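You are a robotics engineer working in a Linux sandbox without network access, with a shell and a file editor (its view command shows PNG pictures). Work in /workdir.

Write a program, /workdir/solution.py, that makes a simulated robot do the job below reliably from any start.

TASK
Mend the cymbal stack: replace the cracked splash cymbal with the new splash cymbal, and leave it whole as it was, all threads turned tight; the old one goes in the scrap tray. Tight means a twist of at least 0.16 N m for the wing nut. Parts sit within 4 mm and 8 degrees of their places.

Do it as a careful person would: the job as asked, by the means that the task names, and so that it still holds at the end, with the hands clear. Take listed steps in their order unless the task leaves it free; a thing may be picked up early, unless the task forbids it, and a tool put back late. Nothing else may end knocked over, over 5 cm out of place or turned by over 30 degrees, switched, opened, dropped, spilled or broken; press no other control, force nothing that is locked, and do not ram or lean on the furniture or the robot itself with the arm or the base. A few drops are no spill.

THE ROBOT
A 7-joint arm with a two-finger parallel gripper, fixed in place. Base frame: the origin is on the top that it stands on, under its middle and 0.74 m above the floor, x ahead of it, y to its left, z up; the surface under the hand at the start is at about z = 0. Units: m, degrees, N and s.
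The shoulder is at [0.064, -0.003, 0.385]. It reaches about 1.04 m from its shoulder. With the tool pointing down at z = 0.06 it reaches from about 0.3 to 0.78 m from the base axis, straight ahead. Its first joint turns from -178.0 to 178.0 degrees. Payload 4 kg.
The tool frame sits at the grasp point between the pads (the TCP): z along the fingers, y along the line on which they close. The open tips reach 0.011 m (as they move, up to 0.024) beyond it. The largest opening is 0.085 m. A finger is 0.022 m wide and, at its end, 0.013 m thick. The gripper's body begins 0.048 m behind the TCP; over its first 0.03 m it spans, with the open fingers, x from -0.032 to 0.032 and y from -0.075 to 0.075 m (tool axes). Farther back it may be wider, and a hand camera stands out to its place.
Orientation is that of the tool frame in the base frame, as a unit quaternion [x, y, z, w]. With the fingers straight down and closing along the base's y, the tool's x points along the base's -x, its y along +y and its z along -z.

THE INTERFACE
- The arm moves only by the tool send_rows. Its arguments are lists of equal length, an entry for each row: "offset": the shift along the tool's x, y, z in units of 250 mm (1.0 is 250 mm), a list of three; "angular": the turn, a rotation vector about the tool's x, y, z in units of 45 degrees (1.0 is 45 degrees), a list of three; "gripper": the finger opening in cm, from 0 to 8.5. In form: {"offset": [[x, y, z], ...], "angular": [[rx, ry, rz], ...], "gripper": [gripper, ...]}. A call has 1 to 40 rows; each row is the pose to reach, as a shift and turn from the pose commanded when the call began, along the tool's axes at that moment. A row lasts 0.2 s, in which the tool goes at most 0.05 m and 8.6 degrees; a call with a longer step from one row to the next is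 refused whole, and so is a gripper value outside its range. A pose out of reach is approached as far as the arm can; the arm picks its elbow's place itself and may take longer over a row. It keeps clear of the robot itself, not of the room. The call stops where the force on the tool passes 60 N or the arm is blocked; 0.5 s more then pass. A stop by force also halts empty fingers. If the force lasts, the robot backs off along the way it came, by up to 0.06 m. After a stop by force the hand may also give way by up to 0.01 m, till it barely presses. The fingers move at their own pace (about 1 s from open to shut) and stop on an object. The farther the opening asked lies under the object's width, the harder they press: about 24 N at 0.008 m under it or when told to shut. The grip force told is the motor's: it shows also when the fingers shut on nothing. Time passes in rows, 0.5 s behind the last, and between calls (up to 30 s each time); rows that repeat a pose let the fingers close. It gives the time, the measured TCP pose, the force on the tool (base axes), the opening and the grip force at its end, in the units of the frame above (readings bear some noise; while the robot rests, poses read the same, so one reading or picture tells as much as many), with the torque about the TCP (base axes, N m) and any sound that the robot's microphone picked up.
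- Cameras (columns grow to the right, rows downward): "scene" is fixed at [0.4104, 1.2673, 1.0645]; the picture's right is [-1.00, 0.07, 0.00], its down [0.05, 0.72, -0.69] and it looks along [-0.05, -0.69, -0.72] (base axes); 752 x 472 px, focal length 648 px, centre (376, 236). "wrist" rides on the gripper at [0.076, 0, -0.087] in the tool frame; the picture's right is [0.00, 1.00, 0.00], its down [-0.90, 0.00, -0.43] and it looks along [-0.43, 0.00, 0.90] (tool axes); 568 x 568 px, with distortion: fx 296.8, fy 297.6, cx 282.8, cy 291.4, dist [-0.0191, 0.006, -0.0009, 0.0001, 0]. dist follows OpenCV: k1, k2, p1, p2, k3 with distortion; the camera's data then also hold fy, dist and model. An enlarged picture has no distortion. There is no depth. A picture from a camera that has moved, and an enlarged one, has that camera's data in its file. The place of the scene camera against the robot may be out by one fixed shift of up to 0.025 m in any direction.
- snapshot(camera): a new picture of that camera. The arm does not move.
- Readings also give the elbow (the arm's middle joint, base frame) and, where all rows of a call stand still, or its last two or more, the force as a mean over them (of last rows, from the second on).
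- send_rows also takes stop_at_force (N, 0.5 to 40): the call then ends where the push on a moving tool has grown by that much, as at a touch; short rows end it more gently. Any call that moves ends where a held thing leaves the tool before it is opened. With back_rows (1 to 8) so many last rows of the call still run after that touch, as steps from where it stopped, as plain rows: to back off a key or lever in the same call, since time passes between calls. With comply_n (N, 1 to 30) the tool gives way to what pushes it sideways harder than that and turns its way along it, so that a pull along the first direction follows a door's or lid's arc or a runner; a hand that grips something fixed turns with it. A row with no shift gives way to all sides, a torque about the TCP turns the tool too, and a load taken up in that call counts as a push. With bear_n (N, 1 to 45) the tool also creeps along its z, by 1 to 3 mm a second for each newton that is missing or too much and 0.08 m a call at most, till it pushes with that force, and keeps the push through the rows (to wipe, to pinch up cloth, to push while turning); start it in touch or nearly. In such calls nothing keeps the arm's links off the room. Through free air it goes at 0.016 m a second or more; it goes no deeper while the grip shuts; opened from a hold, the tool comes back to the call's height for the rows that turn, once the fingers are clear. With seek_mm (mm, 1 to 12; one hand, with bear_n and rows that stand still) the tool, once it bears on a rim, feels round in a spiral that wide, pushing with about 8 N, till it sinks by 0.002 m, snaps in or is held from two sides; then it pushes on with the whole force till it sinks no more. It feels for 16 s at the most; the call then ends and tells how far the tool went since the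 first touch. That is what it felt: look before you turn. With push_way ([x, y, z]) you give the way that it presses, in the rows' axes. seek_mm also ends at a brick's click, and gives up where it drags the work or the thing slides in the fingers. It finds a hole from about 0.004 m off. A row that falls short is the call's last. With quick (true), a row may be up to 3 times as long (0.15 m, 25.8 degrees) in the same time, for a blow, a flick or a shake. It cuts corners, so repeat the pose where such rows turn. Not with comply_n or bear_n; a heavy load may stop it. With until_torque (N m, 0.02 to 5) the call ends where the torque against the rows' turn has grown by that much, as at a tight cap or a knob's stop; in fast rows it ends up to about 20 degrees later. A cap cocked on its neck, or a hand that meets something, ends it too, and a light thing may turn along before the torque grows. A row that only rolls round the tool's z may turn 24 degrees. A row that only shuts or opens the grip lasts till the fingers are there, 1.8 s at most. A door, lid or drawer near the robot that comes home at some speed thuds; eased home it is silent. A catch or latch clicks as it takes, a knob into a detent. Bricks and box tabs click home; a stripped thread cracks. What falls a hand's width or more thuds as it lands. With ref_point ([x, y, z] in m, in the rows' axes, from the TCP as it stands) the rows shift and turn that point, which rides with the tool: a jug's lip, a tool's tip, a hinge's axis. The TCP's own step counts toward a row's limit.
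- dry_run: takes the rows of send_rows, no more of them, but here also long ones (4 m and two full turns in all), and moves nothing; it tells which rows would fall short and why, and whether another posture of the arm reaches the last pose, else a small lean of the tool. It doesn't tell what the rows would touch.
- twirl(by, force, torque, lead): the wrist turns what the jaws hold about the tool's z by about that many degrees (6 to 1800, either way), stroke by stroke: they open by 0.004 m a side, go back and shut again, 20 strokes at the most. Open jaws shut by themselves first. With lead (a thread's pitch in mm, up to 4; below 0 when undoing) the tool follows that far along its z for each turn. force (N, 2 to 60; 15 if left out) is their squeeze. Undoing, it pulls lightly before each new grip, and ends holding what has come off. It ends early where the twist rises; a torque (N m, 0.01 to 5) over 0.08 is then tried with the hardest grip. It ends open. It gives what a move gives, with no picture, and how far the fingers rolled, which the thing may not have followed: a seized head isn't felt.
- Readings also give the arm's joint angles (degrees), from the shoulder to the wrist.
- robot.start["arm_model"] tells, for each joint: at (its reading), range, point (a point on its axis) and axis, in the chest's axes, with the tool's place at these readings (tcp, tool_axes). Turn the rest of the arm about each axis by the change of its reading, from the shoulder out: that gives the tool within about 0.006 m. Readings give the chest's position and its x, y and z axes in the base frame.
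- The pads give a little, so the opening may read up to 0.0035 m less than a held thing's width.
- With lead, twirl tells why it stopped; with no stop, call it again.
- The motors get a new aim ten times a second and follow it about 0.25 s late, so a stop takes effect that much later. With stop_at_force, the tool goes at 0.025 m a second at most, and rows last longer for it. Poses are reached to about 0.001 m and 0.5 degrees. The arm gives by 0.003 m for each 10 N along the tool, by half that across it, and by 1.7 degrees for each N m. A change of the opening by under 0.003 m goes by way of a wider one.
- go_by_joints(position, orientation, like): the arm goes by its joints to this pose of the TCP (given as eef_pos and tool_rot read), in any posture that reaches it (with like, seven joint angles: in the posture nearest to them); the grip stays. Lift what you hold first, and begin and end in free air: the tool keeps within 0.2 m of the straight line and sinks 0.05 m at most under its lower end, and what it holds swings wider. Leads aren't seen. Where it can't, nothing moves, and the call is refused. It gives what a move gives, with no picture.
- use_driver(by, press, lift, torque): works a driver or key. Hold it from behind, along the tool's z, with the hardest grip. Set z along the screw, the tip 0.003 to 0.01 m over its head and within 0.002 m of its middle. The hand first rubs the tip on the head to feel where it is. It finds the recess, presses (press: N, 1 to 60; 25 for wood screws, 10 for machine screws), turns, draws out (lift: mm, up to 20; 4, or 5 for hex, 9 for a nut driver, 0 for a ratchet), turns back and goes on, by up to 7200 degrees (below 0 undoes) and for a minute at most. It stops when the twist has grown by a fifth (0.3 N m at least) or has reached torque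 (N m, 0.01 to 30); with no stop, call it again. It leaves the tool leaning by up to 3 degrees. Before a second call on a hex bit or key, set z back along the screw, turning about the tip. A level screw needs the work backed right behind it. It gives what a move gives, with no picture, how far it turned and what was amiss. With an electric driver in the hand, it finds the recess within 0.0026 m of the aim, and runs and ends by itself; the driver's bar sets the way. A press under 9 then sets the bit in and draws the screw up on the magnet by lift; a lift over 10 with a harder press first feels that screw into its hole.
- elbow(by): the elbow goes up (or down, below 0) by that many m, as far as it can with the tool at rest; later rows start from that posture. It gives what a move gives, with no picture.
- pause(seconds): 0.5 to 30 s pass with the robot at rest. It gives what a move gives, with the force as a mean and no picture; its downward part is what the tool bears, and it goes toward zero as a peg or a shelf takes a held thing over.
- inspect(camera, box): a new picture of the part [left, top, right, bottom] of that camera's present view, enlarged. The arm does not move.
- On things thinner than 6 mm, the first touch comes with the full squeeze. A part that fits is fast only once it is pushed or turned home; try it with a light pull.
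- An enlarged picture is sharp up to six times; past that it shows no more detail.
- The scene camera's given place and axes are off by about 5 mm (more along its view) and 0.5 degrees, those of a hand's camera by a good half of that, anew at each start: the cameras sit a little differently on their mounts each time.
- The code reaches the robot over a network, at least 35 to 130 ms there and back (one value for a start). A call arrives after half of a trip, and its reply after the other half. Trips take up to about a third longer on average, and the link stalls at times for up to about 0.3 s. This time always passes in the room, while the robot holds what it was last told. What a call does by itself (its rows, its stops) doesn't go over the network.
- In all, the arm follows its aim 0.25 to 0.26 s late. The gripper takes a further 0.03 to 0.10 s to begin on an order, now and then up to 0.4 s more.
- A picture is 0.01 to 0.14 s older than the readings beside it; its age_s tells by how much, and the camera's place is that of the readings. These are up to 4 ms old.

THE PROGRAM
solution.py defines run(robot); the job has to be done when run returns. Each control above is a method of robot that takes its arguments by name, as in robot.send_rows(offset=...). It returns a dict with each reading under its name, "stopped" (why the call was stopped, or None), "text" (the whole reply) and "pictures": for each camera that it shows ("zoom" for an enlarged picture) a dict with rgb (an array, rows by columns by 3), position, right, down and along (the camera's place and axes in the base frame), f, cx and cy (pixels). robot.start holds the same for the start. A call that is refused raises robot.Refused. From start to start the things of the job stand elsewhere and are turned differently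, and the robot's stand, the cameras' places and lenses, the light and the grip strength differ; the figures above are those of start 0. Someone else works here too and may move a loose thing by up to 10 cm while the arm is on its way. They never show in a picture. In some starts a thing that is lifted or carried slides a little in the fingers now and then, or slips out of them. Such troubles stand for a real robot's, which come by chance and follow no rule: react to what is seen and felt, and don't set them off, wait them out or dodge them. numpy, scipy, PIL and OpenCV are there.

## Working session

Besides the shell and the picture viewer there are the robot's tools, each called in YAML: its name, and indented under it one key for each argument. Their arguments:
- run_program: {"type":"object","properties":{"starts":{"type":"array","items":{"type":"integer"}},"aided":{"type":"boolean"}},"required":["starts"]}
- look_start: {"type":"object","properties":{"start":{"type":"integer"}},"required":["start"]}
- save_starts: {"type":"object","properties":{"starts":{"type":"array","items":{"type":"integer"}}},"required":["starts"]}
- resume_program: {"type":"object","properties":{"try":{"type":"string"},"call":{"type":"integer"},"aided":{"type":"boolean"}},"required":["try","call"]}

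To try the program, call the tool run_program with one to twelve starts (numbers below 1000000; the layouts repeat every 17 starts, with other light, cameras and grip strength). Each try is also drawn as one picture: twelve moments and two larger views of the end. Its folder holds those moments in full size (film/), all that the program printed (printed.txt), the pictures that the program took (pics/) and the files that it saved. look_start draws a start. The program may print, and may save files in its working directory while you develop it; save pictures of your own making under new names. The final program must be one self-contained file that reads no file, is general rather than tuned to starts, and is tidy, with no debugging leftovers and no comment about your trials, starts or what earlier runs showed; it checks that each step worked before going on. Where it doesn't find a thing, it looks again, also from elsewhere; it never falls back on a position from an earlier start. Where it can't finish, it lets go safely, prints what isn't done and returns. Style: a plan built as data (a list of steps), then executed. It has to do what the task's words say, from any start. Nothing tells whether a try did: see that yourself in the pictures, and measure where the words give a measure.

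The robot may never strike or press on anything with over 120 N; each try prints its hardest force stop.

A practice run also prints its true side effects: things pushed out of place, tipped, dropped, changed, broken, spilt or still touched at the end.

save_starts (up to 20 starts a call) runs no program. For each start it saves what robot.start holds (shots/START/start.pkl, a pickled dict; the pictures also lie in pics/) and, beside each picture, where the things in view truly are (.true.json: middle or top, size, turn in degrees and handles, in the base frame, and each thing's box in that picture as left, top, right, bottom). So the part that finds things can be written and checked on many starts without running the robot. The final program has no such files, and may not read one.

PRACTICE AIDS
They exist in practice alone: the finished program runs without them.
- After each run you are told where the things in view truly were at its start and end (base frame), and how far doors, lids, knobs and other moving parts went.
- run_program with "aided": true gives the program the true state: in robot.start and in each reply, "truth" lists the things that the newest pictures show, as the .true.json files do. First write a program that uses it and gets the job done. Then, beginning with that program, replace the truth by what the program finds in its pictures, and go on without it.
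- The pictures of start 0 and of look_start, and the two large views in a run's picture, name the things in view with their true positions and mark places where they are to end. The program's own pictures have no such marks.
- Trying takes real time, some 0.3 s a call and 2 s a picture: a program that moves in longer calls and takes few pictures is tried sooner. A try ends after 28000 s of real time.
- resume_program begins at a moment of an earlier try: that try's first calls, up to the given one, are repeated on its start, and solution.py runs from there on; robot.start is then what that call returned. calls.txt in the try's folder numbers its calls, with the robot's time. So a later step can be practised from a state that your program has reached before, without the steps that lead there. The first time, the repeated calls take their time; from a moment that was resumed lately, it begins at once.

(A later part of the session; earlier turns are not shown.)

```bash
cd /workdir && sed -n 1,430p src/f_job.py
```

```text
# ----------------------------------------------------------------------------------------------
# The job

class Job:
    """The steps of the job, with what is known of where each part is."""

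    def __init__(self, robot):
        self.robot = robot
        self.room = Room()
        self.planner = Planner(Chain(robot.start), self.room)
        self.arm = Arm(robot, self.planner)
        self.eye = Eye(robot, self.arm)
        self.where = {NUT: "rod", TOP_FELT: "cup", CHIME: "rod", FELT: "rod", OLD: "rod", NEW: "holder"}
        self.places, self.lanes, self.sides = {}, {}, {}
        self.rod = self.hold = None
        self.overviews = []
        self.doubted = np.zeros(3)
        self.stroke_end = self.turned = 0.0

    # Looking

    def look_down(self, place, height, radius=None, headings=range(0, 360, 30)):
        """A picture from so high above a place, with the fingers out of the way; from aslant where the arm cannot get over it."""
        def station(heading, slant):
            axes = facing(heading)
            tcp = height * UP + 0.12 * height * axes[:, 0] - axes @ self.eye.mount[0]
            return Station([(place + turn(slant) @ tcp, turn(slant) @ axes)], cost=np.linalg.norm(slant))

        slants = [0 * UP] + [20 * ahead(heading_of(place) + angle) for angle in range(0, 360, 90)]
        self.arm.go([station(heading, slant) for heading in headings for slant in slants])
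        return self.eye.look() if radius is None else self.eye.look(place, radius)

    def note(self, part, place):
        self.places[part] = place
        self.room.note(part.name, place, [(part.radius, 0.0, place[2] + part.top)])
        if self.where[part] == "holder":
            self.room.note("holder", place, HOLDER_TIERS)

    def forget(self, part):
        self.places.pop(part, None)
        self.room.things.pop(part.name, None)

    def note_stack(self):
        self.room.note("stack", self.rod, STAND_TIERS + [(part.radius, part.seat - SPLASH_HEIGHT, part.seat + part.top)
                                                         for part, where in self.where.items() if where == "rod"])

    def note_tray(self, sighting):
        if sighting.score < 0.45:
            raise Trouble("the scrap tray is not to be seen")
        self.room.tray = sighting.place[:2], sighting.heading

    def lookouts(self):
        """Places over which the stack may be in view, the most likely first."""
        start, scene = at(self.arm.tcp, 0.0), self.eye.room()
        guesses = sorted((STACK_LOOK.spot(view, start, 0.45) for view in (self.eye.whole, scene)), key=lambda guess: -guess.score)
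        tray = spot_tray([scene], start)
        middle = (start + tray.place) / 2 if tray.score > 0.3 else start
        places = [guess.place for guess in guesses if guess.score > 0.3] + [middle]
        places += [turn(UP * angle) @ middle for angle in (15, -15, 30, -30)]
        return [place * np.clip(np.linalg.norm(place), 0.42, 0.6) / np.linalg.norm(place) for place in places]

    def find_stack(self):
        """Finds the stack, and takes pictures of what is round it from straight above."""
        lookouts = self.lookouts()
        self.arm.move(at(self.arm.tcp, max(self.arm.tcp[2], 0.43)), opening=0.085)
        for place in lookouts:
            first = self.look_down(place, 0.53, headings=[heading_of(place), heading_of(place) + 180])
            stack = STACK_LOOK.spot(first, place, 0.35)
            if stack.score > 0.6:
                break
        else:
            raise Trouble("the cymbal stack is not to be seen")
        self.rod = stack.place
        self.note_stack()
        heading = heading_of(first.tool[:, 1])
        swings = (180,) if apart(place, self.rod) < 0.06 else (0, 180)
        self.overviews = [first] + [self.look_down(self.rod, 0.53, headings=[heading + swing]) for swing in swings]

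    def survey(self):
        """Takes in what is round the stack; as long as something is missing, with one more picture from another side."""
        for side in (0, 90, 270, 180):
            try:
                return self.take_in(self.overviews)
            except Trouble:
                heading = heading_of(self.rod) + side
                self.overviews.append(self.look_down(self.rod + 0.12 * ahead(heading), 0.53, headings=[heading - 90, heading + 90]))
        self.take_in(self.overviews)

    def take_in(self, views):
        for view in views:
            view.hide_drum(self.rod, SPLASH_RADIUS + 0.006, 0.085, 0.115)
        cells, table, floor, chart = map_table(views, self.rod)
        if table.sum() * Room.CELL ** 2 < 0.08:
            raise Trouble("the table is not to be made out")
        self.room.chart(cells, table, floor, chart)
        self.note_tray(spot_tray(views, self.rod))
        new = likeliest(NEW_LOOK.spot(view, self.rod, 0.45, HOLDER_SEAT, lambda cells: np.linalg.norm(cells - self.rod[:2], axis=2) > 0.1)
                        for view in views)
        if new.score < 0.6:
            raise Trouble("the new splash is not to be seen")
        self.note(NEW, new.place)

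    def measure(self):
        """Finds the rod and the hand camera's true mount from close pictures of the stack."""
        chime, heading = at(self.rod, CHIME_SEAT + CHIME_HEIGHT), heading_of(self.arm.tool[:, 1])
        rounds = []
        for swing, sense in itertools.product((0, 30, -30), (1, -1)):
            shots = [(0, [0.04, 0, 0.13]), (90, [0.05, 0.045, 0.09]), (180, [0.05, -0.045, 0.09]), (180, [0.01, 0, 0.065])]
            rounds.append(Station([(chime - facing(heading + swing + sense * angle) @ seen, facing(heading + swing + sense * angle))
                                   for angle, seen in shots]))
        views = []
        for pose in self.arm.go(rounds).poses:
            self.arm.move(*pose, rest=1)
            views.append(self.eye.look(chime - 0.02 * UP, 0.075))
        self.eye.mount, rod, agreement = calibrate(views, self.eye.mount, self.rod)
        if agreement < 0.62:
            raise Trouble("the pictures of the stack do not agree")
        self.rod = rod
        self.note_stack()

    def sight_stack(self, view):
        """Makes sure that the stand is where it was, by the topmost cymbal or felt on it."""
        top = next((part for part in (CHIME, FELT, OLD, NEW) if self.where[part] == "rod"), None)
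        look = top.look if isinstance(top, Dish) else SEATED_FELT_LOOK
        here, sighting = (look.spot(view, self.rod, half, top.seat if top else SPLASH_SEAT - FELT_HEIGHT) for half in (0.005, 0.11))
        if sighting.score > max(0.55, here.score + 0.25):
            self.rod = at(look.refine(self.eye.look(sighting.place, 1.4 * look.rims[0][0]), sighting.place), 0.0)
            self.note_stack()
            raise Trouble("the stand is no longer where it was")

    def make_out(self, part, view, near, perched):
        """The part as a picture shows it; where it is not right at the place, the likeliest spot is looked at enlarged."""
        ignore = (part.name, self.where[part])

        def free(cells):
            if perched:
                return np.abs(np.linalg.norm(cells - near[:2], axis=2) - 0.034) < 0.029
            return self.room.vacant(cells, ignore)

        def screened(view):
            if self.where[FELT] == "rod" and self.where[CHIME] != "rod":
                view.hide_drum(self.rod, FELT_RADIUS + 0.002, FELT_SEAT, CHIME_SEAT)
            return view if perched else self.room.screen(view, ignore)

        sighting = Sighting(near, 0.0) if perched else part.look.spot(view, near, 0.01, near[2], self.others(part))
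        if sighting.score < 0.6:
            looks, view = part.rests if isinstance(part, Knob) else [part.look], screened(view)
            guess = likeliest(look.spot(view, near, 0.07 if perched else 0.125, near[2], free) for look in looks)
            view = screened(self.eye.look(guess.place, part.radius + 0.03))
            sighting = likeliest(look.spot(view, guess.place, 0.015, near[2], free) for look in looks)
        if perched and part is NUT:
            sighting.score -= 0.04
        elif not (perched or sighting.tilt):
            sighting.place = part.look.refine(view, sighting.place)
        return sighting

    def others(self, part):
        """Tells for cells whether they are clear of the middles of the other loose parts."""
        places = [self.rod] + [place for other, place in self.places.items() if other is not part and self.where[other] == "table"]
        return lambda cells: np.min([np.linalg.norm(cells - place[:2], axis=2) for place in places], axis=0) > 0.025

    def perches(self):
        """The tops of the cymbals, on which a small part may come to lie."""
        stack = [at(self.rod, NUT_SEAT if self.where[CHIME] == "rod" else SPLASH_SEAT - 0.008)]
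        return [at(self.places[CHIME], FELT_HEIGHT)] + stack if self.where[CHIME] == "table" else stack

    def locate(self, part):
        """Looks for a loose part where it was left, from the other side, on the cymbals, and then from high up all over the table."""
        last = at(self.places[part], HOLDER_SEAT if self.where[part] == "holder" else 0.0)
        cells = grid(last, 0.34, 0.17).reshape(-1, 2)
        cells = sorted(cells[self.room.lookup(self.room.table_top, cells) > 0.5], key=lambda cell: apart(cell, last))
        perches = [(place, 0.26, True) for place in self.perches() if self.where[part] == "astray"]
        nearby = [(last, 0.34, False)] * 2
        lookouts = (perches + nearby if part is TOP_FELT else nearby + perches) + [(at(cell, last[2]), 0.5 - last[2], False) for cell in cells]
        doubtful, sure = (0.39, 0.44) if part is NUT else (0.68, 0.75) if part in (OLD, NEW) else (0.42, 0.5)
        sighting, before = Sighting(last, 0.0), None
        for near, height, perched in lookouts:
            about = round(heading_of(self.arm.tool[:, 1])) + 180
            headings, before = range(about - 90, about + (91 if near is before else 270), 30), near
            try:
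                view = self.look_down(near, height, (0.07 if perched else 0.125) + part.radius, headings)
            except Trouble:
                continue
            sighting = likeliest([sighting, self.make_out(part, view, near, perched)])
            if sighting.score > sure:
                break
        if sighting.score < doubtful:
            raise Trouble(f"the {part.name} is not to be seen")
        self.note(part, sighting.place)
        return sighting

    def confirm(self, part, place):
        """A last close look before the fingers go to a part; a place that has been checked anew is trusted."""
        view = self.eye.look(place + part.top * UP / 2, part.radius + 0.025)
        seen, share = part.fit(view, place, np.eye(3), np.eye(3), (0.002, 0.002, 0.0005, 0.7, 0.7, 0.1))
        if share > 0.44 and apart(seen, place) < 0.004:
            return at(seen, place[2])
        if apart(place, self.doubted) < 0.003:
            return place
        self.doubted = place
        if self.where[part] == "rod":
            self.sight_stack(self.look_down(place, 0.3))
        raise Trouble(f"the {part.name} may no longer be where it was")

    def fit_hold(self, part, view, spread, inset=0 * UP):
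        """Corrects where the held bore is between the pads by a part that lies so far from it; False where that is not seen."""
        tool = self.arm.tool
        trials = [(x, 0, z) for x in (0, -0.005, 0.005, -0.01, 0.01) for z in (0, spread[2])]
        seen, share = part.fit(view, self.bore() + tool @ inset, tool @ self.hold.axes, tool, spread, trials)
        if share > 0.77:
            self.hold.bore += (tool.T @ (seen - self.bore()) - inset) * [1, 0, 1]
        return share > 0.77

    def sight_hold(self):
        """Looks how the part sits in the fingers; for the chime with its felt, True only where that lies flat in the cup."""
        part = self.hold.part
        view = self.eye.look(self.bore(), part.radius * 1.25 + 0.012)
        if isinstance(part, Knob):
            return self.fit_hold(part, view, (0.003, 0.0005, 0.003, 0.5, 4.0, 0.3))
        if part is not CHIME:
            return self.fit_hold(part, view, (0.005, 0.001, 0.0003, 1.2, 0.3, 1.2))
        spread, empty = (0.005, 0.001, 0.005, 1.2, 0.3, 1.2), self.where[TOP_FELT] != "cup"
        felt = FELT, view.reds(), spread, SHEET * self.hold.axes[:, 2] + [0, 0, 0.0006]
        if not empty and self.fit_hold(*felt):
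            return True
        self.fit_hold(CHIME, view, spread)
        return empty or self.fit_hold(*felt)

    # Holding

    def took(self, hold):
        self.hold, self.where[hold.part] = hold, "hand"
        self.planner.load = hold.part.spheres(hold)
        self.forget(hold.part)
        self.note_stack()

    def left(self, where):
        self.where[self.hold.part] = where
        self.hold, self.planner.load = None, np.zeros((0, 4))
        self.note_stack()

    def holds(self, grasp):
        return self.arm.squeeze > 5 and grasp.gaps[0] < self.arm.gap < grasp.gaps[1]

    def shut_on(self, part, grasp):
        self.arm.grip(grasp.shut)
        if not self.holds(grasp):
            self.arm.grip(max(grasp.opened, 0.062))
            self.arm.shift(-0.05 * self.arm.axes[:, 2])
            raise Trouble(f"the fingers missed the {part.name}")

    def check_hold(self):
        if not self.holds(self.hold.grasp):
            raise Slipped(f"the {self.hold.part.name} is not in the fingers")

    def bore(self):
        return self.arm.tcp + self.arm.tool @ self.hold.bore

    def sink(self, height, step, force=3.0):
        """Lowers the held part till its bore is at that height; False where it touched on the way."""
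        return self.arm.shift((height - self.bore()[2]) * UP, step=step, stop_at_force=force)

    def lift(self, height):
        self.arm.shift(max(height - self.bore()[2], 0.0) * UP, step=0.01)
        self.check_hold()

    # Taking

    def take_knob(self, part):
        """Grips a part from above; where the place is tight, or the part has tumbled, with the hand leaning."""
        seated, left = self.where[part] == "rod", self.places.get(part)
        sighting = Sighting(at(self.rod, part.seat), 1.0) if seated else self.locate(part)
        as_left = self.where[part] == "table" and apart(left, sighting.place) < 0.012 and not sighting.tilt
        raised = sighting.place[2] > 0
        under = "stack" if sighting.place[2] > CHIME_HEIGHT else CHIME.name if raised else "tray"
        stations = part.stations(sighting, (0,) if raised else (0, 12, -12, 25, -25, 35, 45))
        for station in stations:
            grip, axes = station.poses[1]
            tips = grip + TIP_REACH * axes[:, 2] + np.outer((1, -1), axes[:, 1]) * (station.way.grasp.opened / 2 + 0.005)
            station.cost += 30 * max(1 - np.abs(self.room.off_tray(tips) + 0.002).min() / 0.02, 0)
            station.cost += 25 * (as_left and station.way.makeshift)
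            if raised and not seated:
                station.way.makeshift = True
                station.cost += 100 * (abs((self.rod - grip) @ axes[:, 0]) < FINGER_HALF + 0.006)
        station = self.arm.go(stations, ignore=(part.name, under))
        (ready, axes), (grip, _), hold = *station.poses, station.way
        self.arm.move(ready, opening=hold.grasp.opened)
        if seated or not (raised or sighting.tilt):
            grip = grip + self.confirm(part, sighting.place) - sighting.place
        self.arm.move(grip - 0.03 * axes[:, 2], stop_at_force=4)
        if not self.arm.move(grip, step=0.004, stop_at_force=4):
            if self.arm.tcp[2] - grip[2] > 0.007:
                self.arm.move(ready)
                raise Trouble(f"the fingers touched something on the way to the {part.name}")
            grip = at(grip, self.arm.tcp[2] + 0.004)
        self.arm.settle(grip)
        self.shut_on(part, hold.grasp)
        hold.bore += axes.T @ (grip - self.arm.tcp) * [1, 0, 1]
        self.took(hold)
        self.arm.move(ready, step=0.01)
        self.check_hold()

    def pinches(self, dish, where, place, sides=(1, -1), step=6):
        """Stations at the rim of a cymbal; a steeper hand spares the wrist, but tilts the cymbal more."""
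        pitches = {"rod": (16.0,) if dish is CHIME else (-3.0, 3.0), "holder": (3.0, 9.0, 15.0, 21.0), "table": (40.0,)}[where]
        pinches = [Pinch(dish, place, heading_of(place) + swing, pitch, side, 0.009 if where == "table" else dish.lead)
                   for swing in range(-150, 151, step) for pitch in pitches for side in sides]
        return [Station(pinch.poses(), pinch, (pinch.pitch - pitches[0]) / (4 if where == "rod" else 8)
                        + 3 * (pinch.side != self.sides.get(dish, pinch.side))) for pinch in pinches]

    def take_dish(self, dish):
        where = self.where[dish]
        if where != "rod":
            self.locate(dish)
        place = at(self.rod, dish.seat) if where == "rod" else self.places[dish]
        self.arm.move(self.arm.place, opening=0.022)
        pinch = self.arm.go(self.pinches(dish, where, place), ignore=("stack",) if where == "rod" else (dish.name, where)).way
        self.confirm(dish, place)
        ready = pinch.row(0, 0.022, slack=0.003, back=0.033)
        self.arm.move(*pinch.row(0, 0.022, slack=0.003, back=0.04, up=0.012))
        arrived = self.arm.move(*ready, step=0.004, stop_at_force=4)
        if arrived:
            self.arm.settle(ready[0])
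            play = self.arm.place - ready[0]
            arrived = self.arm.move(pinch.row(0, 0.022, slack=0.003)[0] + play, step=0.004, stop_at_force=3)
        if not arrived:
            self.arm.move(*pinch.row(0, 0.022, back=0.045, up=0.004))
            self.arm.shift(0.04 * UP)
            raise Trouble(f"the fingers touched something on the way to the {dish.name}")
        loose = min(pinch.tilt, PIN_HOLDS_TO) if where == "holder" else pinch.tilt
        rows = pinch.rock(0, loose, 0.022) + [pinch.row(loose, opening) for opening in (0.017, 0.012, 0.012, 0.007, 0.0, 0.0, 0.0)]
        rows += pinch.rock(loose, pinch.tilt, 0.0)
        self.arm.send([(place + play, axes, opening) for place, axes, opening in rows])
        if not self.holds(BY_RIM):
            self.leave_rim(pinch)
            raise Trouble(f"the fingers missed the {dish.name}")
        self.took(pinch.hold())
        if where == "table" and self.overhang(dish, place) > 0:
            self.arm.shift(0.008 * UP + self.overhang(dish, place) * ahead(heading_of(place - self.rod)), step=0.01)
        self.lift(place[2] + 0.08)

    def overhang(self, part, place):
        """How far the splash on the stand reaches over a part on the table, with some room to spare."""
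        return SPLASH_RADIUS + part.radius + 0.012 - apart(place, self.rod)

    # Putting down

    def leave_rim(self, pinch):
        """Lets a pinched cymbal rock down on what it touches, and draws the fingers out."""
        play = self.arm.place - pinch.row(pinch.tilt, 0.0)[0]
        rows = [pinch.row(pinch.tilt, 0.013)] * 2 + pinch.rock(pinch.tilt, 0, 0.013)
        opening = 0.013 if pinch.place[2] < 0.01 else 0.022
        rows += [pinch.row(0, opening, slack=0.004, back=back) for back in (0, 0, 0.005, 0.01, 0.015, 0.02, 0.03, 0.04)]
        self.arm.send([(place + play, axes, opening) for place, axes, opening in rows])
        self.arm.move(pinch.row(0, opening, back=0.045, up=0.04)[0])

    def free_spots(self, part):
        """Places on the bare table round the stack, each with a cost that grows as it gets cramped, far or in the way."""
        cells = grid(self.rod, 0.35, 0.025).reshape(-1, 2)
        gap = np.min([self.room.distance(np.insert(cells, 2, z, axis=1)) for z in (0.01, SPLASH_SEAT)], axis=0) - part.radius
        margin = self.room.lookup(self.room.table_margin, cells) - part.radius
        room = np.minimum(gap, margin + (BRIM_OVER_EDGE if part is CHIME else 0.0))
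        cost = (np.maximum(0.07 - np.minimum(gap, margin), 0) / 0.03) ** 2 + (np.linalg.norm(cells - self.rod[:2], axis=1) / 0.25) ** 2
        for user, lane in self.lanes.items():
            if user is not part:
                aside = np.linalg.norm(cells[:, None] - lane[:, :2], axis=2) - part.radius
                cost += (np.maximum(0.04 - (outside(aside, lane[:, 2] - part.top) - lane[:, 3]).min(axis=1), 0) / 0.02) ** 2
        return [(at(cells[i], 0.0), cost[i]) for i in np.argsort(cost) if room[i] > 0.012]

    def chime_stations(self, sides):
        return [Station(station.poses[::-1], dataclasses.replace(station.way, lead=CHIME.lead), cost)
                for spot, cost in self.free_spots(CHIME)[:60] for station in self.pinches(CHIME, "table", spot, sides, 20)]

    def knob_stations(self):
        """Ways to set the held part down where the hand has room to take it up again by its usual grasp."""
        hold, usual = self.hold, self.hold.part.grasp

        def poses(spot, tool):
            again = spot + usual.over * UP, facing(heading_of(tool[:, 1]) + hold.grasp.swings[0] - usual.swings[0])
            return [(spot + rise * UP - tool @ hold.bore, tool) for rise in (0.06, 0.0)] + [again] * hold.makeshift

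        return [Station(poses(spot, turn(angle * UP) @ hold.axes.T), cost=cost + 10 * hold.makeshift * apart(spot, self.arm.tcp))
                for spot, cost in self.free_spots(hold.part)[:50] for angle in range(0, 360, 45)]

    def lane(self, station):
        return np.vstack([self.planner.sweep(station), [*station.way.place, station.way.dish.radius]])

    def reserve(self):
        """Chooses which way up the hand takes each cymbal, and notes the lanes in which nothing should be parked."""
        def ends(dish, sides):
            yield self.pinches(dish, "rod", at(self.rod, dish.seat), sides), ("stack",)
            if dish is OLD:
                yield self.tray_stations(sides), ("tray", "stack")
            elif dish is NEW:
                yield self.pinches(NEW, "holder", self.places[NEW], sides), (NEW.name, "holder", "stack")
            else:
                yield self.chime_stations(sides), ()

        for dish in (OLD, NEW, CHIME):
            options = [sum((self.planner.rank(stations, self.arm.joints, ignore)[:1] for stations, ignore in ends(dish, [side])), [])
                       for side in (1, -1)]
            best = min(options, key=lambda option: (-len(option), sum(station.cost for station in option)))
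            if best:
                self.sides[dish], self.lanes[dish] = best[0].way.side, np.vstack([self.lane(station) for station in best])

    def park(self):
        part, grasp = self.hold.part, self.hold.grasp
        if part in (OLD, NEW):
            stations = [station for spot, cost in self.free_spots(part)[:20] for station in self.lay_stations(spot, (self.hold.side,), 30, cost)]
            return self.lay(self.arm.go(stations), "table")
        stations = self.chime_stations((self.hold.side,)) if part is CHIME else self.knob_stations()
        station = self.arm.go(stations, ignore=(), level=self.level())
        self.sink(0.016, 0.02, 6)
        if not any(not self.sink(-0.014, 0.002) and self.bore()[2] < (0.018 if part is CHIME else 0.011) for _ in range(4)):
            self.room.note(f"something under the {part.name}", self.bore(), [(0.04, 0.0, TRAY_RIM)])
            self.lift(0.07)
            raise Trouble(f"the {part.name} did not come down on the table")
        place = station.way.place if part is CHIME else at(self.bore(), 0.0)
        self.left("table")
        if part is CHIME:
            self.lanes[part] = self.lane(station)
            self.leave_rim(station.way)
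        else:
            self.arm.grip(grasp.opened)
            self.arm.shift(0.065 * UP)
        self.note(part, place)

    def level(self):
        """The tool direction that has to stay upright while the part is carried."""
        return self.hold.axes[:, 2] if self.hold.part is CHIME else None
```

```bash
cd /workdir && sed -n 430,840p src/f_job.py
```

```text
        return self.hold.axes[:, 2] if self.hold.part is CHIME else None

    def lay_stations(self, place, sides, step, cost=0.0, offset=0 * UP):
        """Ways to bring the far edge of a held splash down, so that it comes to lie at a place; an offset is come in from."""
        stations = []
        for heading, pitch, side in itertools.product(range(0, 360, step), (22.0, 17.0), sides):
            pinch = Pinch(LYING, place + offset + 0.003 * ahead(heading), heading, pitch, side, OLD.lead)
            touch, ramp = pinch.row(pinch.tilt, 0.0)[0], pinch.ramp()
            way = [touch + 0.07 * UP - 0.03 * ahead(heading) + 5 * offset, touch + 0.012 * UP + 2.5 * offset, touch + 0.007 * UP]
            if offset @ ahead(heading) < 0.001:
                poses = [(spot, pinch.axes) for spot in way] + [ramp[i][:2] for i in (6, -4, -1)]
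                stations.append(Station(poses, pinch, cost + (22 - pitch) / 3))
        return stations

    def tray_stations(self, sides):
        middle, turned = self.room.tray
        offsets = [u * ahead(turned) + v * ahead(turned + 90) for u, v in itertools.product((0, 0.012, -0.012), repeat=2)]
        return [station for offset in offsets for station in self.lay_stations(at(middle, TRAY_FLOOR), sides, 10, 125 * np.linalg.norm(offset), offset)]

    def lay(self, station, where):
        pinch = station.way
        self.arm.move(*station.poses[1], step=0.015, stop_at_force=3)
        self.arm.move(*station.poses[2], step=0.004, stop_at_force=2)
        self.arm.shift(-0.013 * UP, step=0.002, stop_at_force=2)
        self.check_hold()
        self.left(where)
        play = self.arm.place - pinch.row(pinch.tilt, 0.0)[0]
        self.arm.send([(place + play, axes, opening) for place, axes, opening in pinch.ramp()])

    def scrap(self):
        station = self.arm.go(self.tray_stations((self.hold.side,)), ignore=("tray",))
        tray = spot_tray([self.eye.look()], self.room.tray[0], 0.26)
        if tray.score > 0.45 and apart(tray.place, self.room.tray[0]) > (0.012 if tray.score > 0.65 else 0.03):
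            self.note_tray(tray)
            raise Trouble("the scrap tray is no longer where it was")
        self.lay(station, "tray")

    def slips_on(self):
        """Lowers the held part a little; True where the rod has gone into its bore, and into that of the felt in the chime."""
        part = self.hold.part
        if part is NUT:
            if not self.sink(ROD_TOP - 0.004, 0.001):
                self.arm.seek(4, 0.004)
            return self.holds(BY_HUB) and self.bore()[2] < ROD_TOP - 0.003
        if part is CHIME:
            return self.sink(ROD_TOP - 0.007, 0.001) and self.sight_hold()
        return self.sink(ROD_TOP - 0.009, 0.001)

    def thread(self):
        """Lowers the held part over the rod, feeling round for its bore; one that will not go is set down to be taken anew."""
        part = self.hold.part
        offsets = spiral(0.0022, 4, heading_of(self.arm.tool[:, 2]), 2.5) if part in (OLD, NEW) else spiral(0.0016, 1 if part is NUT else 2)
        self.sight_hold()
        self.arm.settle(at(self.rod, self.bore()[2]), self.hold.bore, tries=1)
        if self.sink(ROD_TOP + 0.006, 0.005):
            for offset in offsets[:1] + offsets:
                self.arm.settle(at(self.rod + offset, ROD_TOP + 0.004), self.hold.bore, within=0.001)
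                if self.slips_on():
                    return
                self.lift(ROD_TOP + 0.004)
                self.sight_hold()
        self.lift(0.19)
        if part not in (OLD, NEW):
            self.park()
            self.doubt_felt(part)
        raise Trouble(f"the {part.name} does not go over the rod")

    def centre(self):
        """Feels for the rod on all sides of the bore, and gives the place of the TCP that has it in the middle."""
        middle, across = self.arm.tcp, self.arm.tool[:, 0]
        for way in (np.cross(UP, across), across):
            self.arm.settle(middle)
            start, touches = self.arm.place, []
            for sense in (1, -1):
                self.arm.move(start + 0.004 * sense * way, step=0.0006, stop_at_force=2)
                touches.append(self.arm.tcp)
            middle = middle + way * ((np.mean(touches, axis=0) - middle) @ way)
        return middle

    def seat(self):
        """Lowers the threaded part to its seat; where it catches on the rod's sleeve, it feels round for the way on."""
        part, middle = self.hold.part, None
        for offset in spiral(0.0008, 1):
            if self.sink(part.seat + 0.005, 0.003) and self.sink(part.seat - 0.005, 0.001):
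                break
            if self.bore()[2] < part.seat + 0.0035:
                return
            self.arm.shift(0.003 * UP)
            middle = self.centre() if middle is None else middle
            self.arm.settle(middle + offset, within=0.0004)
        self.lift(0.19)
        raise Trouble(f"the {part.name} does not seat")

    def stack(self):
        hold, part = self.hold, self.hold.part
        if isinstance(part, Dish):
            stations = self.pinches(part, "rod", at(self.rod, part.seat), (hold.side,))
            for station in stations:
                station.poses = [(at(self.rod, 0.19) - station.way.axes @ hold.bore, station.way.axes)] + station.poses[2::-1]
        else:
            stations = [Station([(at(self.rod, z + part.grasp.over), facing(heading)) for z in (0.19, part.seat)]) for heading in range(0, 360, 30)]
        station = self.arm.go(stations, ignore=("stack",), level=self.level())
        self.sight_stack(self.eye.look())
        self.thread()
        if part is TOP_FELT:
            self.sink(NUT_SEAT, 0.002)
        else:
            self.seat()
        if part is FELT:
            self.rod = at((self.rod + self.bore()) / 2, 0.0)
        self.left("cup" if part is TOP_FELT else "rod")
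        if isinstance(part, Dish):
            self.leave_rim(station.way)
        else:
            self.arm.grip(hold.grasp.opened)
            self.arm.move(at(self.rod, 0.22))

    # The nut: the hand works it in strokes of half a turn; angles count anticlockwise from the stroke's end

    def nut_stations(self, headings, angles):
        """Stations over the rod, with the hand at one of the headings and at one of the angles of its stroke."""
        return [Station([(at(self.rod, z + BY_HUB.over), facing(heading - angle + turned)) for z, turned in
                         ((0.19, angle), (NUT_SEAT, angle), (NUT_SEAT, 90), (NUT_SEAT, 0), (NUT_SEAT, 90), (NUT_SEAT, 180))],
                        (heading - angle, angle), rank / 10)
                for heading in headings for rank, angle in enumerate(angles)]

    def grip_nut(self, angles):
        """Grips the nut on the rod between its wings."""
        top = at(self.rod, NUT_SEAT + NUT_HEIGHT)
        self.sight_stack(self.look_down(top, 0.2))
        wings = NUT_LOOK.spot(self.eye.look(top, 0.04), self.rod, 0.003, NUT_SEAT).heading
        self.arm.move(self.arm.place, opening=BY_HUB.opened)
        station = self.arm.go(self.nut_stations((wings + 90, wings - 90), angles), ignore=("stack",))
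        self.stroke_end, self.turned = station.way
        grip = station.poses[1][0]
        self.arm.move(grip + 0.036 * UP)
        if not self.arm.move(grip, step=0.004, stop_at_force=4):
            self.arm.move(*station.poses[0])
            raise Trouble("the fingers touched the nut from above")
        self.arm.settle(grip)
        self.shut_on(NUT, BY_HUB)

    def roll(self, to, step, lead, **options):
        """Rolls the hand to an angle of its stroke, rising by lead for each turn; False where that was cut short."""
        place, start = self.arm.place, self.turned

        def row(angle):
            return at(place, max(place[2] + lead * (angle - start) / 360, NUT_SEAT + BY_HUB.over - 0.001)), facing(self.stroke_end + angle)

        angles = np.linspace(start, to, math.ceil(abs(to - start) / step) + 1)[1:]
        done = self.arm.send([(*row(angle), self.arm.opening) for angle in angles], **options)
        self.turned = to if done else (heading_of(self.arm.tool[:, 1]) - self.stroke_end + 90) % 360 - 90
        self.arm.place, self.arm.axes = row(self.turned)
        return done

    def wind(self, to, step=22.5, **options):
        """Turns the nut along its thread; a hand that is off centre swings round the rod, which tells where that is."""
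        before, start = self.arm.tcp, self.turned
        done = self.roll(to, step, THREAD_PITCH, **options)
        if abs(self.turned - start) > 120:
            self.rod = self.rod + 0.5 * at((before + self.arm.tcp) / 2 - self.rod, 0.0)
        return done

    def grip_anew(self, to):
        """Lets go of the nut, goes to the other end of the stroke and grips it again."""
        self.arm.move(self.arm.place, opening=0.062)
        self.arm.move(at(self.rod, self.arm.place[2]))
        self.roll(to, 22.5, 0.0)
        self.shut_on(NUT, BY_HUB)

    def nut_is_fast(self):
        """Tries the nut with a light pull."""
        place = self.arm.place
        self.arm.move(place, rest=3)
        rest, fast = self.arm.force[2], False
        for rise in (0.0015, 0.003, 0.0045):
            self.arm.move(place + rise * UP, rest=3)
            fast = self.arm.force[2] - rest < -2.5
            if fast:
                break
        self.arm.move(place)
        return fast

    def unscrew(self):
        self.grip_nut(range(0, 101, 20))
        self.wind(self.turned + 50, 8.0)
        strokes = round(2 * (THREAD_TOP - NUT_SEAT) / THREAD_PITCH)
        for stroke in range(2 * strokes):
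            self.wind(180)
            if stroke >= strokes - 2 and not self.nut_is_fast():
                break
            self.grip_anew(0)
        else:
            raise Trouble("the nut does not come off")
        self.took(Hold(NUT, BY_HUB, np.array([0.0, 0.0, BY_HUB.over]), self.arm.tool.T))
        self.lift(0.19)

    def twist(self, samples=4):
        """The torque about the rod, as a mean."""
        return np.mean([self.arm.read(self.robot.pause(seconds=0.5))["torque"][2] for _ in range(samples)])

    def set_nut_on(self):
        self.stroke_end, self.turned = self.arm.go(self.nut_stations(range(0, 360, 15), [180]), ignore=("stack",)).way
        self.sight_stack(self.eye.look())
        self.thread()
        self.sink(THREAD_TOP - 0.004, 0.001, 4)
        self.left("rod")

    def start_thread(self):
        if not self.holds(BY_HUB):
            self.grip_nut(range(180, 79, -20))
            if self.nut_is_fast():
                return
        for _ in range(6):
            self.wind(0, 15.0, bear_n=4)
            self.arm.place = at(self.arm.place, self.arm.tcp[2] - 0.001)
            fast = self.nut_is_fast()
            self.grip_anew(180)
            if fast:
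                return
        raise Trouble("the nut does not take the thread")

    def nip_up(self):
        """Turns the nut on in small steps till it is tight; False where it turns out to be still running free."""
        for step in range(25):
            if self.turned < 1:
                self.grip_anew(180)
            self.wind(max(self.turned - 4, 0))
            twist = self.twist()
            if twist > 1.35 * TIGHT:
                return True
            if step >= 4 and twist < 0.25 * TIGHT:
                break
        return False

    def tighten(self):
        if not self.holds(BY_HUB):
            self.grip_nut(range(180, 79, -20))
        for _ in range(22):
            if self.turned < 1:
                self.grip_anew(180)
            near = self.arm.place[2] - BY_HUB.over < NUT_SEAT + 0.002
            if not self.wind(0, 10.0 if near else 22.5, until_torque=0.1) and self.nip_up():
                return self.back_off()
        raise Trouble("the nut does not get tight")

    # Steps

    def bring(self, part, goal):
        if part is not TOP_FELT:
            self.gather_felt()
        if self.where[part] == goal:
            return
        if self.hold is None:
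            if part is NUT and self.where[part] == "rod":
                self.unscrew()
            else:
                (self.take_dish if isinstance(part, Dish) else self.take_knob)(part)
        if self.hold.makeshift and goal != "table":
            self.park()
            raise Trouble(f"the {part.name} had to be set down to be taken anew")
        {"table": self.park, "tray": self.scrap}.get(goal, self.set_nut_on if part is NUT else self.stack)()

    def bed_felt(self):
        """Sees that the top felt lies in the cup of the chime, and puts it there if it came off by itself."""
        self.gather_felt()
        if self.where[TOP_FELT] != "cup":
            self.bring(TOP_FELT, "cup")
            if not self.felt_lies_flat():
                self.doubt_felt(CHIME)
                raise Trouble("the top felt does not lie flat in the chime")

    def felt_lies_flat(self):
        place = at(self.rod, CHIME_SEAT) if self.where[CHIME] == "rod" else self.locate(CHIME).place
        return SEATED_FELT_LOOK.spot(self.look_down(place, 0.24, 0.05), place, 0.004, place[2] + SHEET).score > 0.52

    def lies_in_tray(self, view):
        sighting = OLD.look.spot(view, self.room.tray[0], 0.1, TRAY_FLOOR + SPLASH_HEIGHT - SHEET)
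        return sighting.score > 0.35 and self.room.off_tray(sighting.place) < -SPLASH_RADIUS / 2

    def check_tray(self):
        if not (self.lies_in_tray(self.eye.look()) or self.lies_in_tray(self.look_down(at(self.room.tray[0], 0.0), 0.36))):
            raise Trouble("the cracked splash is not to be seen in the tray")

    def check_stack(self):
        view = self.look_down(at(self.rod, NUT_SEAT), 0.25, 0.1)
        if STACK_LOOK.spot(view, self.rod, 0.01).score < 0.6 or NUT.look.spot(view, self.rod, 0.01, NUT_SEAT).score < 0.35:
            raise Trouble("the stack does not look whole")

    # After trouble

    def back_off(self):
        """Takes the fingers off the nut, where they hold it on the rod."""
        if self.hold is None and self.holds(BY_HUB):
            self.arm.grip(0.062)
            self.arm.shift(0.08 * UP)

    def doubt_felt(self, part):
        """After trouble with the chime, its felt may no longer lie in the cup."""
        if part is CHIME and self.where[TOP_FELT] == "cup":
            self.where[TOP_FELT], self.places[TOP_FELT] = "astray", self.places.get(CHIME, self.rod)

    def gather_felt(self):
        """Sets the top felt down on the table where it has left its place in the cup."""
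        if self.where[TOP_FELT] == "astray":
            if self.where[CHIME] == "table" and self.overhang(CHIME, self.places[CHIME]) > 0:
                self.take_dish(CHIME)
            self.put_aside()
            if self.felt_lies_flat():
                self.forget(TOP_FELT)
                self.where[TOP_FELT] = "cup"
        if self.where[TOP_FELT] in ("astray", "hand"):
            self.bring(TOP_FELT, "table")

    def recover(self):
        """Finds out where a part that left the fingers has fallen: back on the rod or the holder, into the tray or on the table."""
        part, last = self.hold.part, at(self.bore(), 0.0)
        seats = {} if part is TOP_FELT else {"rod": at(self.rod, THREAD_TOP if part is NUT else part.seat)}
        if part is NEW:
            seats["holder"] = at(self.room.things["holder"][0][0], HOLDER_SEAT)
        self.left("astray" if isinstance(part, Knob) else "table")
        self.note(part, last)
        self.doubt_felt(part)
        self.arm.shift(0.04 * UP, opening=0.062)
        for where, place in seats.items():
            if apart(place, last) < 0.25 and part.look.spot(self.look_down(place, 0.2, part.radius + 0.03), place, 0.004, place[2]).score > 0.5:
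                self.forget(part)
                self.where[part] = where
                return self.note_stack() if where == "rod" else self.note(part, place)
        if part is OLD and self.lies_in_tray(self.look_down(at(self.room.tray[0], 0.0), 0.36)):
            self.forget(part)
            self.where[part] = "tray"
        elif part is CHIME:
            self.locate(part)

    def put_aside(self):
        if self.hold is not None:
            self.park()

    def put_back(self):
        if self.hold is not None:
            self.stack()

    def withdraw(self):
        self.back_off()
        self.arm.move(at(self.arm.place, max(self.arm.place[2], 0.25)))

    def attempt(self, title, action, *arguments):
        """Runs a step, again where it fails in whatever way; False where it could not be done."""
        slipped, troubles = False, []
        while len(troubles) < 12 and all(troubles.count(trouble) < 6 for trouble in troubles):
            try:
                if slipped and self.hold is not None:
                    self.recover()
                slipped = False
                action(self, *arguments)
                return True
            except Exception as trouble:
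                print(f"{title}: {trouble}")
                troubles.append(str(trouble))
                slipped = isinstance(trouble, Slipped) or (self.hold is not None and not self.holds(self.hold.grasp))
                with contextlib.suppress(Trouble, self.robot.Refused):
                    self.back_off()
        return False


# Each step: its title, whether later steps depend on it, what to do and with what.
PLAN = [
    ("find the stack", True, Job.find_stack),
    ("find the table, the tray and the new splash", True, Job.survey),
    ("measure the stack", True, Job.measure),
    ("plan where parts can be set down", True, Job.reserve),
    ("unscrew the wing nut and set it down", True, Job.bring, NUT, "table"),
    ("take off the chime with the top felt", True, Job.bring, CHIME, "table"),
    ("take off the middle felt", True, Job.bring, FELT, "table"),
    ("put the cracked splash in the scrap tray", True, Job.bring, OLD, "tray"),
    ("see that it lies in the tray", False, Job.check_tray),
    ("put the new splash on the rod", True, Job.bring, NEW, "rod"),
    ("put the middle felt back", True, Job.bring, FELT, "rod"),
    ("put the chime back with the top felt", True, Job.bring, CHIME, "rod"),
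    ("see that the top felt lies in the chime", True, Job.bed_felt),
    ("set the wing nut on the rod", True, Job.bring, NUT, "rod"),
    ("start it on its thread", True, Job.start_thread),
    ("turn the wing nut tight", True, Job.tighten),
    ("see that the stack is whole", False, Job.check_stack),
]

# What is done instead of the rest where a needed step fails.
RETREAT = [
    ("set down what is held", Job.put_aside),
    ("put it on the rod, where there is no other room", Job.put_back),
    ("lift the hand clear", Job.withdraw),
]


def run(robot):
    job, undone = Job(robot), []
    for number, (title, needed, *step) in enumerate(PLAN):
        if job.attempt(title, *step):
            continue
        undone.append(title)
        if needed:
            undone += [later[0] for later in PLAN[number + 1:]]
            for way_out in RETREAT:
                job.attempt(*way_out)
            break
    print("Not done: " + "; ".join(undone) if undone else "Done.")
```

```bash
cd /workdir && ls runs/069_start158/pics | grep png | tail -45 | tr '\n' ' '; sed -n '305,450p' runs/069_start158/calls.txt | awk '{printf "%s %s %s; ", $1,$2,$4}'; cat dev/rp.py
```

```text
341_zoom.png 343_zoom.png 344_zoom.png 347_zoom.png 348_zoom.png 350_zoom.png 351_zoom.png 353_zoom.png 354_zoom.png 358_zoom.png 359_zoom.png 361_zoom.png 362_zoom.png 366_zoom.png 367_zoom.png 373_zoom.png 374_zoom.png 380_zoom.png 381_zoom.png 428_zoom.png 429_zoom.png 432_zoom.png 433_zoom.png 437_zoom.png 438_zoom.png 446_zoom.png 447_zoom.png 449_zoom.png 450_zoom.png 458_zoom.png 459_zoom.png 461_zoom.png 462_zoom.png 470_zoom.png 471_zoom.png 473_zoom.png 474_zoom.png 481_zoom.png 482_zoom.png 485_zoom.png 486_zoom.png 493_zoom.png 494_zoom.png 496_zoom.png 497_zoom.png 305 674.4 go_by_joints; 306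 674.5 inspect; 307 684.0 inspect; 308 688.4 go_by_joints; 309 688.5 inspect; 310 697.7 inspect; 311 702.4 go_by_joints; 312 705.1 go_by_joints; 313 705.3 inspect; 314 714.6 inspect; 315 719.2 go_by_joints; 316 719.3 inspect; 317 728.4 inspect; 318 734.4 go_by_joints; 319 738.4 go_by_joints; 320 738.5 inspect; 321 746.2 inspect; 322 751.2 go_by_joints; 323 754.0 go_by_joints; 324 756.6 go_by_joints; 325 758.9 go_by_joints; 326 761.4 go_by_joints; 327 761.5 inspect; 328 770.7 inspect; 329 775.8 go_by_joints; 330 778.3 go_by_joints; 331 781.0 go_by_joints; 332 783.7 go_by_joints; 333 783.9 inspect; 334 793.9 inspect; 335 798.2 go_by_joints; 336 800.1 go_by_joints; 337 801.1 send_rows; 338 802.5 send_rows; 339 804.8 send_rows; 340 805.6 send_rows; 341 806.5 send_rows; 342 807.3 send_rows; 343 808.2 send_rows; 344 809.0 send_rows; 345 810.6 send_rows; 346 812.5 send_rows; 347 829.9 go_by_joints; 348 831.3 go_by_joints; 349 833.6 send_rows; 350 835.1 send_rows; 351 836.2 send_rows; 352 837.5 send_rows; 353 838.7 send_rows; 354 840.5 send_rows; 355 847.1 go_by_joints; 356 849.5 send_rows; 357 851.2 send_rows; 358 852.3 send_rows; 359 853.5 send_rows; 360 854.7 send_rows; 361 856.5 send_rows; 362 862.6 go_by_joints; 363 865.0 send_rows; 364 866.7 send_rows; 365 867.9 send_rows; 366 869.1 send_rows; 367 870.3 send_rows; 368 872.1 send_rows; 369 878.4 go_by_joints; 370 880.8 send_rows; 371 882.5 send_rows; 372 883.7 send_rows; 373 884.9 send_rows; 374 886.1 send_rows; 375 888.3 send_rows; 376 889.7 send_rows; 377 891.3 go_by_joints; 378 896.8 go_by_joints; 379 896.9 inspect; 380 907.1 inspect; 381 912.6 go_by_joints; 382 915.7 go_by_joints; 383 915.8 inspect; 384 924.4 inspect; 385 928.8 go_by_joints; 386 931.3 go_by_joints; 387 931.5 inspect; 388 940.6 inspect; 389 947.1 go_by_joints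; 390 951.3 go_by_joints; 391 952.2 send_rows; 392 954.6 send_rows; 393 956.4 send_rows; 394 957.6 send_rows; 395 959.2 go_by_joints; 396 959.4 inspect; 397 969.0 inspect; 398 976.7 go_by_joints; 399 976.8 inspect; 400 986.1 inspect; 401 993.8 go_by_joints; 402 994.6 send_rows; 403 997.1 send_rows; 404 998.8 send_rows; 405 999.8 send_rows; 406 1001.6 go_by_joints; 407 1001.8 inspect; 408 1010.7 inspect; 409 1018.1 go_by_joints; 410 1018.3 inspect; 411 1027.7 inspect; 412 1035.2 go_by_joints; 413 1036.0 send_rows; 414 1038.5 send_rows; 415 1040.2 send_rows; 416 1041.3 send_rows; 417 1042.9 go_by_joints; 418 1043.0 inspect; 419 1052.2 inspect; 420 1059.6 go_by_joints; 421 1059.8 inspect; 422 1067.9 inspect; 423 1075.0 go_by_joints; 424 1075.9 send_rows; 425 1078.3 send_rows; 426 1080.2 send_rows; 427 1081.2 send_rows; 428 1082.8 go_by_joints; 429 1083.0 inspect; 430 1091.8 inspect; 431 1099.2 go_by_joints; 432 1099.3 inspect; 433 1108.8 inspect; 434 1116.0 go_by_joints; 435 1116.9 send_rows; 436 1119.3 send_rows; 437 1121.1 send_rows; 438 1122.2 send_rows; 439 1123.7 go_by_joints; 440 1123.9 inspect; 441 1132.8 inspect; 442 1140.2 go_by_joints; 443 1140.3 inspect; 444 1149.2 inspect; 445 1156.7 go_by_joints; 446 1157.6 send_rows; 447 1160.0 send_rows; 448 1161.8 send_rows; 449 1162.8 send_rows; 450 1164.7 send_rows; import sys; sys.path.insert(0,'/workdir/dev')
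from lib import *
f='/workdir/runs/'+sys.argv[1]; size=int(sys.argv[3]) if len(sys.argv)>3 else 400
ims=[];idx=sys.argv[2].split(',')
for i in idx:
    p=glob.glob(f+'/pics/%03d_*.png'%int(i))[-1]; im=cv2.imread(p)[...,::-1]; d=json.load(open(p.replace('.png','.json')))
    print(i,np.array(d['position'])*1e3,np.array(d['along']),d['f'])
    ims.append(cv2.resize(im,(size,int(size*im.shape[0]/im.shape[1])),interpolation=cv2.INTER_AREA))
tile(ims,min(len(ims),max(1,1600//size)),labels=idx)
```

```bash
cd /workdir && cat src/e_parts.py
```

```text
class Eye:
    """The robot's cameras."""

    def __init__(self, robot, arm):
        self.robot, self.arm = robot, arm
        picture = robot.start["pictures"]["wrist"]
        place, axes = camera_pose(picture)
        self.mount = arm.tool.T @ (place - arm.tcp), arm.tool.T @ axes
        self.whole = self.view(picture)

    def view(self, picture):
        view = View(picture, self.mount, self.arm.tcp, self.arm.tool)
        view.hide_hand(self.arm.gap)
        return view

    def room(self):
        picture = self.robot.snapshot(camera="scene")["pictures"]["scene"]
        return View(picture, camera_pose(picture))

    def look(self, point=None, radius=None):
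        """A picture from the hand: the whole view, or an enlarged one of what lies round a point."""
        if point is None:
            return self.view(self.robot.snapshot(camera="wrist")["pictures"]["wrist"])
        self.whole.tcp, self.whole.tool = self.arm.tcp, self.arm.tool
        self.whole.remount(self.mount)
        size, middle = min(self.whole.clear.shape), self.whole.project(point)
        reach = np.abs(self.whole.project(circle(point, radius, self.whole.axes)) - middle).max()
        side = int(np.clip(2 * reach, size / 6, size))
        left, top = np.clip(middle - side / 2, 0, size - side).astype(int).tolist()
        reply = self.robot.inspect(camera="wrist", box=[left, top, left + side, top + side])
        return self.view(reply["pictures"]["zoom"])


# ----------------------------------------------------------------------------------------------
# The parts

@dataclass(frozen=True)
class Grasp:
    """A way to grip: the opening before it, the one asked in it, and the least and greatest gap that it leaves.

    From above, the TCP is so far over the part's place, and the fingers close along its heading plus one of the swings.
    """
    opened: float
    shut: float
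    gaps: tuple
    over: float = 0.0
    swings: tuple = ()


BY_HUB = Grasp(0.036, 0.0, (0.017, 0.027), 0.027, (90, 270))
BY_WING_TIPS = Grasp(0.068, 0.0, (0.012, 0.053), 0.022, (0, 180))
BY_ENDS = Grasp(0.05, 0.0, (0.012, 0.032), 0.027, (90, 270))
BY_SIDES = Grasp(0.052, 0.03, (0.032, 0.042), 0.025, tuple(range(0, 360, 30)))
BY_WIDTH = dataclasses.replace(BY_SIDES, swings=(0, 180))
BY_RIM = Grasp(0.022, 0.0, (0.0012, 0.007))


@dataclass(frozen=True)
class Part:
    """A part with a bore; its place is the middle of the bore's lower end."""
    name: str
    look: Round
    grasp: Grasp
    radius: float
    top: float
    seat: float

    def outlines(self, view, place, axes):
        """The edges that it shows in a view, in its own axes."""
        return [circle(z * UP, radius) for radius, z in self.look.rims]

    def fit(self, view, place, axes, frame, spread, trials=((0, 0, 0),)):
        """Its place as a picture shows it, and the share of its edges that is seen there.

        spread tells how far it may be shifted along each axis of the frame and turned about it;
        the fit is begun from each of the trial shifts.
        """
        edges = self.outlines(view, place, axes)

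        def pose(values):
            return place + frame @ values[:3], turn(frame @ values[3:]) @ axes

        def placed(values):
            middle, turned = pose(values)
            return [(view, middle + edge @ turned.T, 0.0) for edge in edges]

        fits = [fit_outlines(placed, np.r_[shift, 0.0, 0, 0], np.array(spread), (0.004, 0.002, 0.001, 0.0006), 0.0002) for shift in trials]
        values, _, shares = max(fits, key=lambda fit: np.mean(fit[2]) - 10 * np.linalg.norm(fit[0][:3]))
        return pose(values)[0], np.mean(shares)


@dataclass(frozen=True)
class Knob(Part):
    """A part that is gripped from above: how it may look after a fall, and the grasps for it upright and tumbled."""
    rests: tuple
    upright: tuple
    tumbled: tuple

    def station(self, sighting, grasp, swing, lean):
        """The way down to it with the hand leaning about the closing line; about that line a tumbled part is then righted."""
        heading = sighting.heading + swing
        axes = turn(lean * ahead(heading)) @ facing(heading)
        corner = sighting.place + (grasp.over - TIP_REACH) * UP - (0.1 / lean if lean else 0.0) * facing(heading)[:, 0]
        grip = corner - axes @ [-np.sign(lean) * FINGER_HALF, 0, TIP_REACH]
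        righting = np.clip(lean - sighting.tilt * ahead(swing)[0], -25, 50) - lean
        upright = (turn(righting * ahead(heading)) @ axes).T
        bore = axes.T @ (sighting.place - grip) - 0.0002 * abs(righting) * upright[:, 2]
        hold = Hold(self, grasp, bore, upright, makeshift=lean != 0 or grasp is not self.grasp)
        cost = abs(lean) / 2.5 + (sighting.tilt - abs(righting)) / 1.5 + 8 * (grasp is not self.grasp)
        return Station([(grip - back * axes[:, 2], axes) for back in (0.05 if lean else 0.075, 0.0)], hold, cost)

    def stations(self, sighting, leans):
        grasps = self.tumbled if sighting.tilt else self.upright
        return [self.station(sighting, grasp, swing, lean) for grasp in grasps for swing in grasp.swings for lean in leans]

    def spheres(self, hold):
        return np.array([[*(hold.bore + hold.axes[:, 2] * 0.012), self.radius]])


@dataclass(frozen=True)
class Dish(Part):
    """A cymbal: the height of its rim over its place, the pitch of pads that lie flat on its brim,
    how far past its middle it rocks, and how far the rim stays ahead of the TCP in a pinch."""
    rim: float
    brim: float
    pivot: float
    lead: float

    def outlines(self, view, place, axes):
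        band = np.vstack([circle((self.rim + z) * UP, self.radius) for z in (-SHEET / 2, SHEET / 2)])
        return [(view.hull(place + band @ axes.T, 240) - place) @ axes]

    def rocked(self, place, heading, tilt):
        """The near point of the rim when that is lifted till the cymbal tilts so much."""
        arm = complex(self.radius + self.pivot, self.rim) * np.exp(1j * math.radians(tilt))
        return place + ahead(heading) * (self.pivot - arm.real) + UP * arm.imag

    def spheres(self, hold):
        rim = circle(hold.bore + self.rim * hold.axes[:, 2], self.radius - 0.003, hold.axes, 20)
        brim = circle(hold.bore + self.rim * 0.6 * hold.axes[:, 2], self.radius * 0.6, hold.axes, 10)
        return np.vstack([np.c_[rim, [0.005] * 20], np.c_[brim, [0.008] * 10], [*hold.bore, 0.02]])


NUT = Knob("wing nut", NUT_LOOK, BY_HUB, WING_RADIUS, NUT_HEIGHT, NUT_SEAT, NUT_RESTS, (BY_HUB, BY_WING_TIPS), (BY_ENDS, BY_WING_TIPS))
FELT = Knob("middle felt", FELT_LOOK, BY_SIDES, FELT_RADIUS, FELT_HEIGHT, FELT_SEAT, FELT_RESTS, (BY_SIDES,), (BY_WIDTH,))
TOP_FELT = dataclasses.replace(FELT, name="top felt", seat=CHIME_SEAT + SHEET)
CHIME = Dish("chime", CHIME_LOOK, BY_RIM, CHIME_RADIUS, CHIME_HEIGHT, CHIME_SEAT, rim=0.0193, brim=16.0, pivot=CHIME_FOOT, lead=0.005)
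OLD = Dish("cracked splash", OLD_LOOK, BY_RIM, SPLASH_RADIUS, SHEET, SPLASH_SEAT, rim=-0.01475, brim=-9.6, pivot=0.018, lead=-0.005)
NEW = dataclasses.replace(OLD, name="new splash", look=NEW_LOOK)
LYING = dataclasses.replace(OLD, name="splash that lies on its rim", rim=0.0, pivot=SPLASH_RADIUS)


@dataclass
class Hold:
    """A part in the fingers: its bore and its axes in tool axes, and which way up the hand is.

    A makeshift hold will do to set the part down, but not to put it on the rod.
    """
    part: Part
    grasp: Grasp
    bore: np.ndarray
    axes: np.ndarray
    side: int = 1
    makeshift: bool = False


@dataclass(frozen=True)
class Pinch:
    """The hand at the rim of a cymbal that stands at a place."""
    dish: Dish
    place: np.ndarray
    heading: float
    pitch: float
    side: int
    lead: float

    @property
    def axes(self):
        return facing(self.heading, self.pitch, self.side)

    @property
    def tilt(self):
        """The cymbal's tilt when its brim lies flat between the pads."""
        return self.pitch - self.dish.brim

    def row(self, tilt, opening, slack=0.0, back=0.0, up=0.0):
        """The row that has the lower pad at the rim, or by slack under it, as far as the table allows."""
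        _, across, forward = (self.axes * [1, self.side, 1]).T
        place = (self.dish.rocked(self.place, self.heading, tilt) - self.lead * forward
                 + (max(opening - SHEET, 0) / 2 - slack) * across - back * ahead(self.heading))
        lowest = TIP_REACH * -forward[2] + (opening / 2 + 0.011) * across[2] + 0.0008
        return at(place, max(place[2], lowest) + up), self.axes, opening

    def rock(self, start, end, opening):
        """Rows that rock the cymbal from one tilt to another."""
        return [self.row(tilt, opening) for tilt in np.linspace(start, end, int(abs(end - start) / 2.5) + 2)]

    def poses(self):
        rows = [self.row(0, 0.022, back=0.045, up=0.04), self.row(0, 0.022, back=0.04), self.row(0, 0.022),
                self.row(self.tilt, 0.0, up=0.08)]
        return [row[:2] for row in rows]

    def ramp(self):
        """Rows that open the hand and steepen it to a ramp, off which the rim then slides."""
        steps = zip(np.linspace(self.pitch, 45, 7), (0.008, 0.012, 0.016, 0.02, 0.025, 0.03, 0.03))
        rows = [dataclasses.replace(self, pitch=pitch).row(self.tilt, opening) for pitch, opening in steps]
        steps = zip(np.linspace(self.lead, 0.032, 12), np.linspace(self.tilt, 12, 12))
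        rows += [dataclasses.replace(self, pitch=45, lead=lead).row(tilt, 0.03) for lead, tilt in steps]
        return rows + [(rows[-1][0] + k * (0.025 * UP - 0.012 * ahead(self.heading)), *rows[-1][1:]) for k in (0, 1, 2, 3)]

    def hold(self):
        """How the cymbal ends up in the fingers."""
        tcp = self.row(self.tilt, 0.0)[0]
        axes = turn(np.cross(UP, ahead(self.heading)) * self.tilt)
        pivot = self.dish.pivot * ahead(self.heading)
        bore = self.axes.T @ (self.place + pivot - axes @ pivot - tcp)
        return Hold(self.dish, BY_RIM, bore, self.axes.T @ axes, self.side)


def spiral(step, rings, heading=0.0, stretch=1.0):
    """Level offsets on a honeycomb, from the middle outward; stretched, it goes farther along the heading than across."""
    way, side = ahead(heading), ahead(heading + 90)
    spots = [(i + j / 2, j * math.sqrt(0.75)) for i, j in itertools.product(range(-2 * rings, 2 * rings + 1), repeat=2)]
    spots = sorted((round(math.hypot(u, v * stretch), 2), math.atan2(v, u), u, v) for u, v in spots)
    return [step * (u * way + v * side) for reach, _, u, v in spots if reach <= rings]
```

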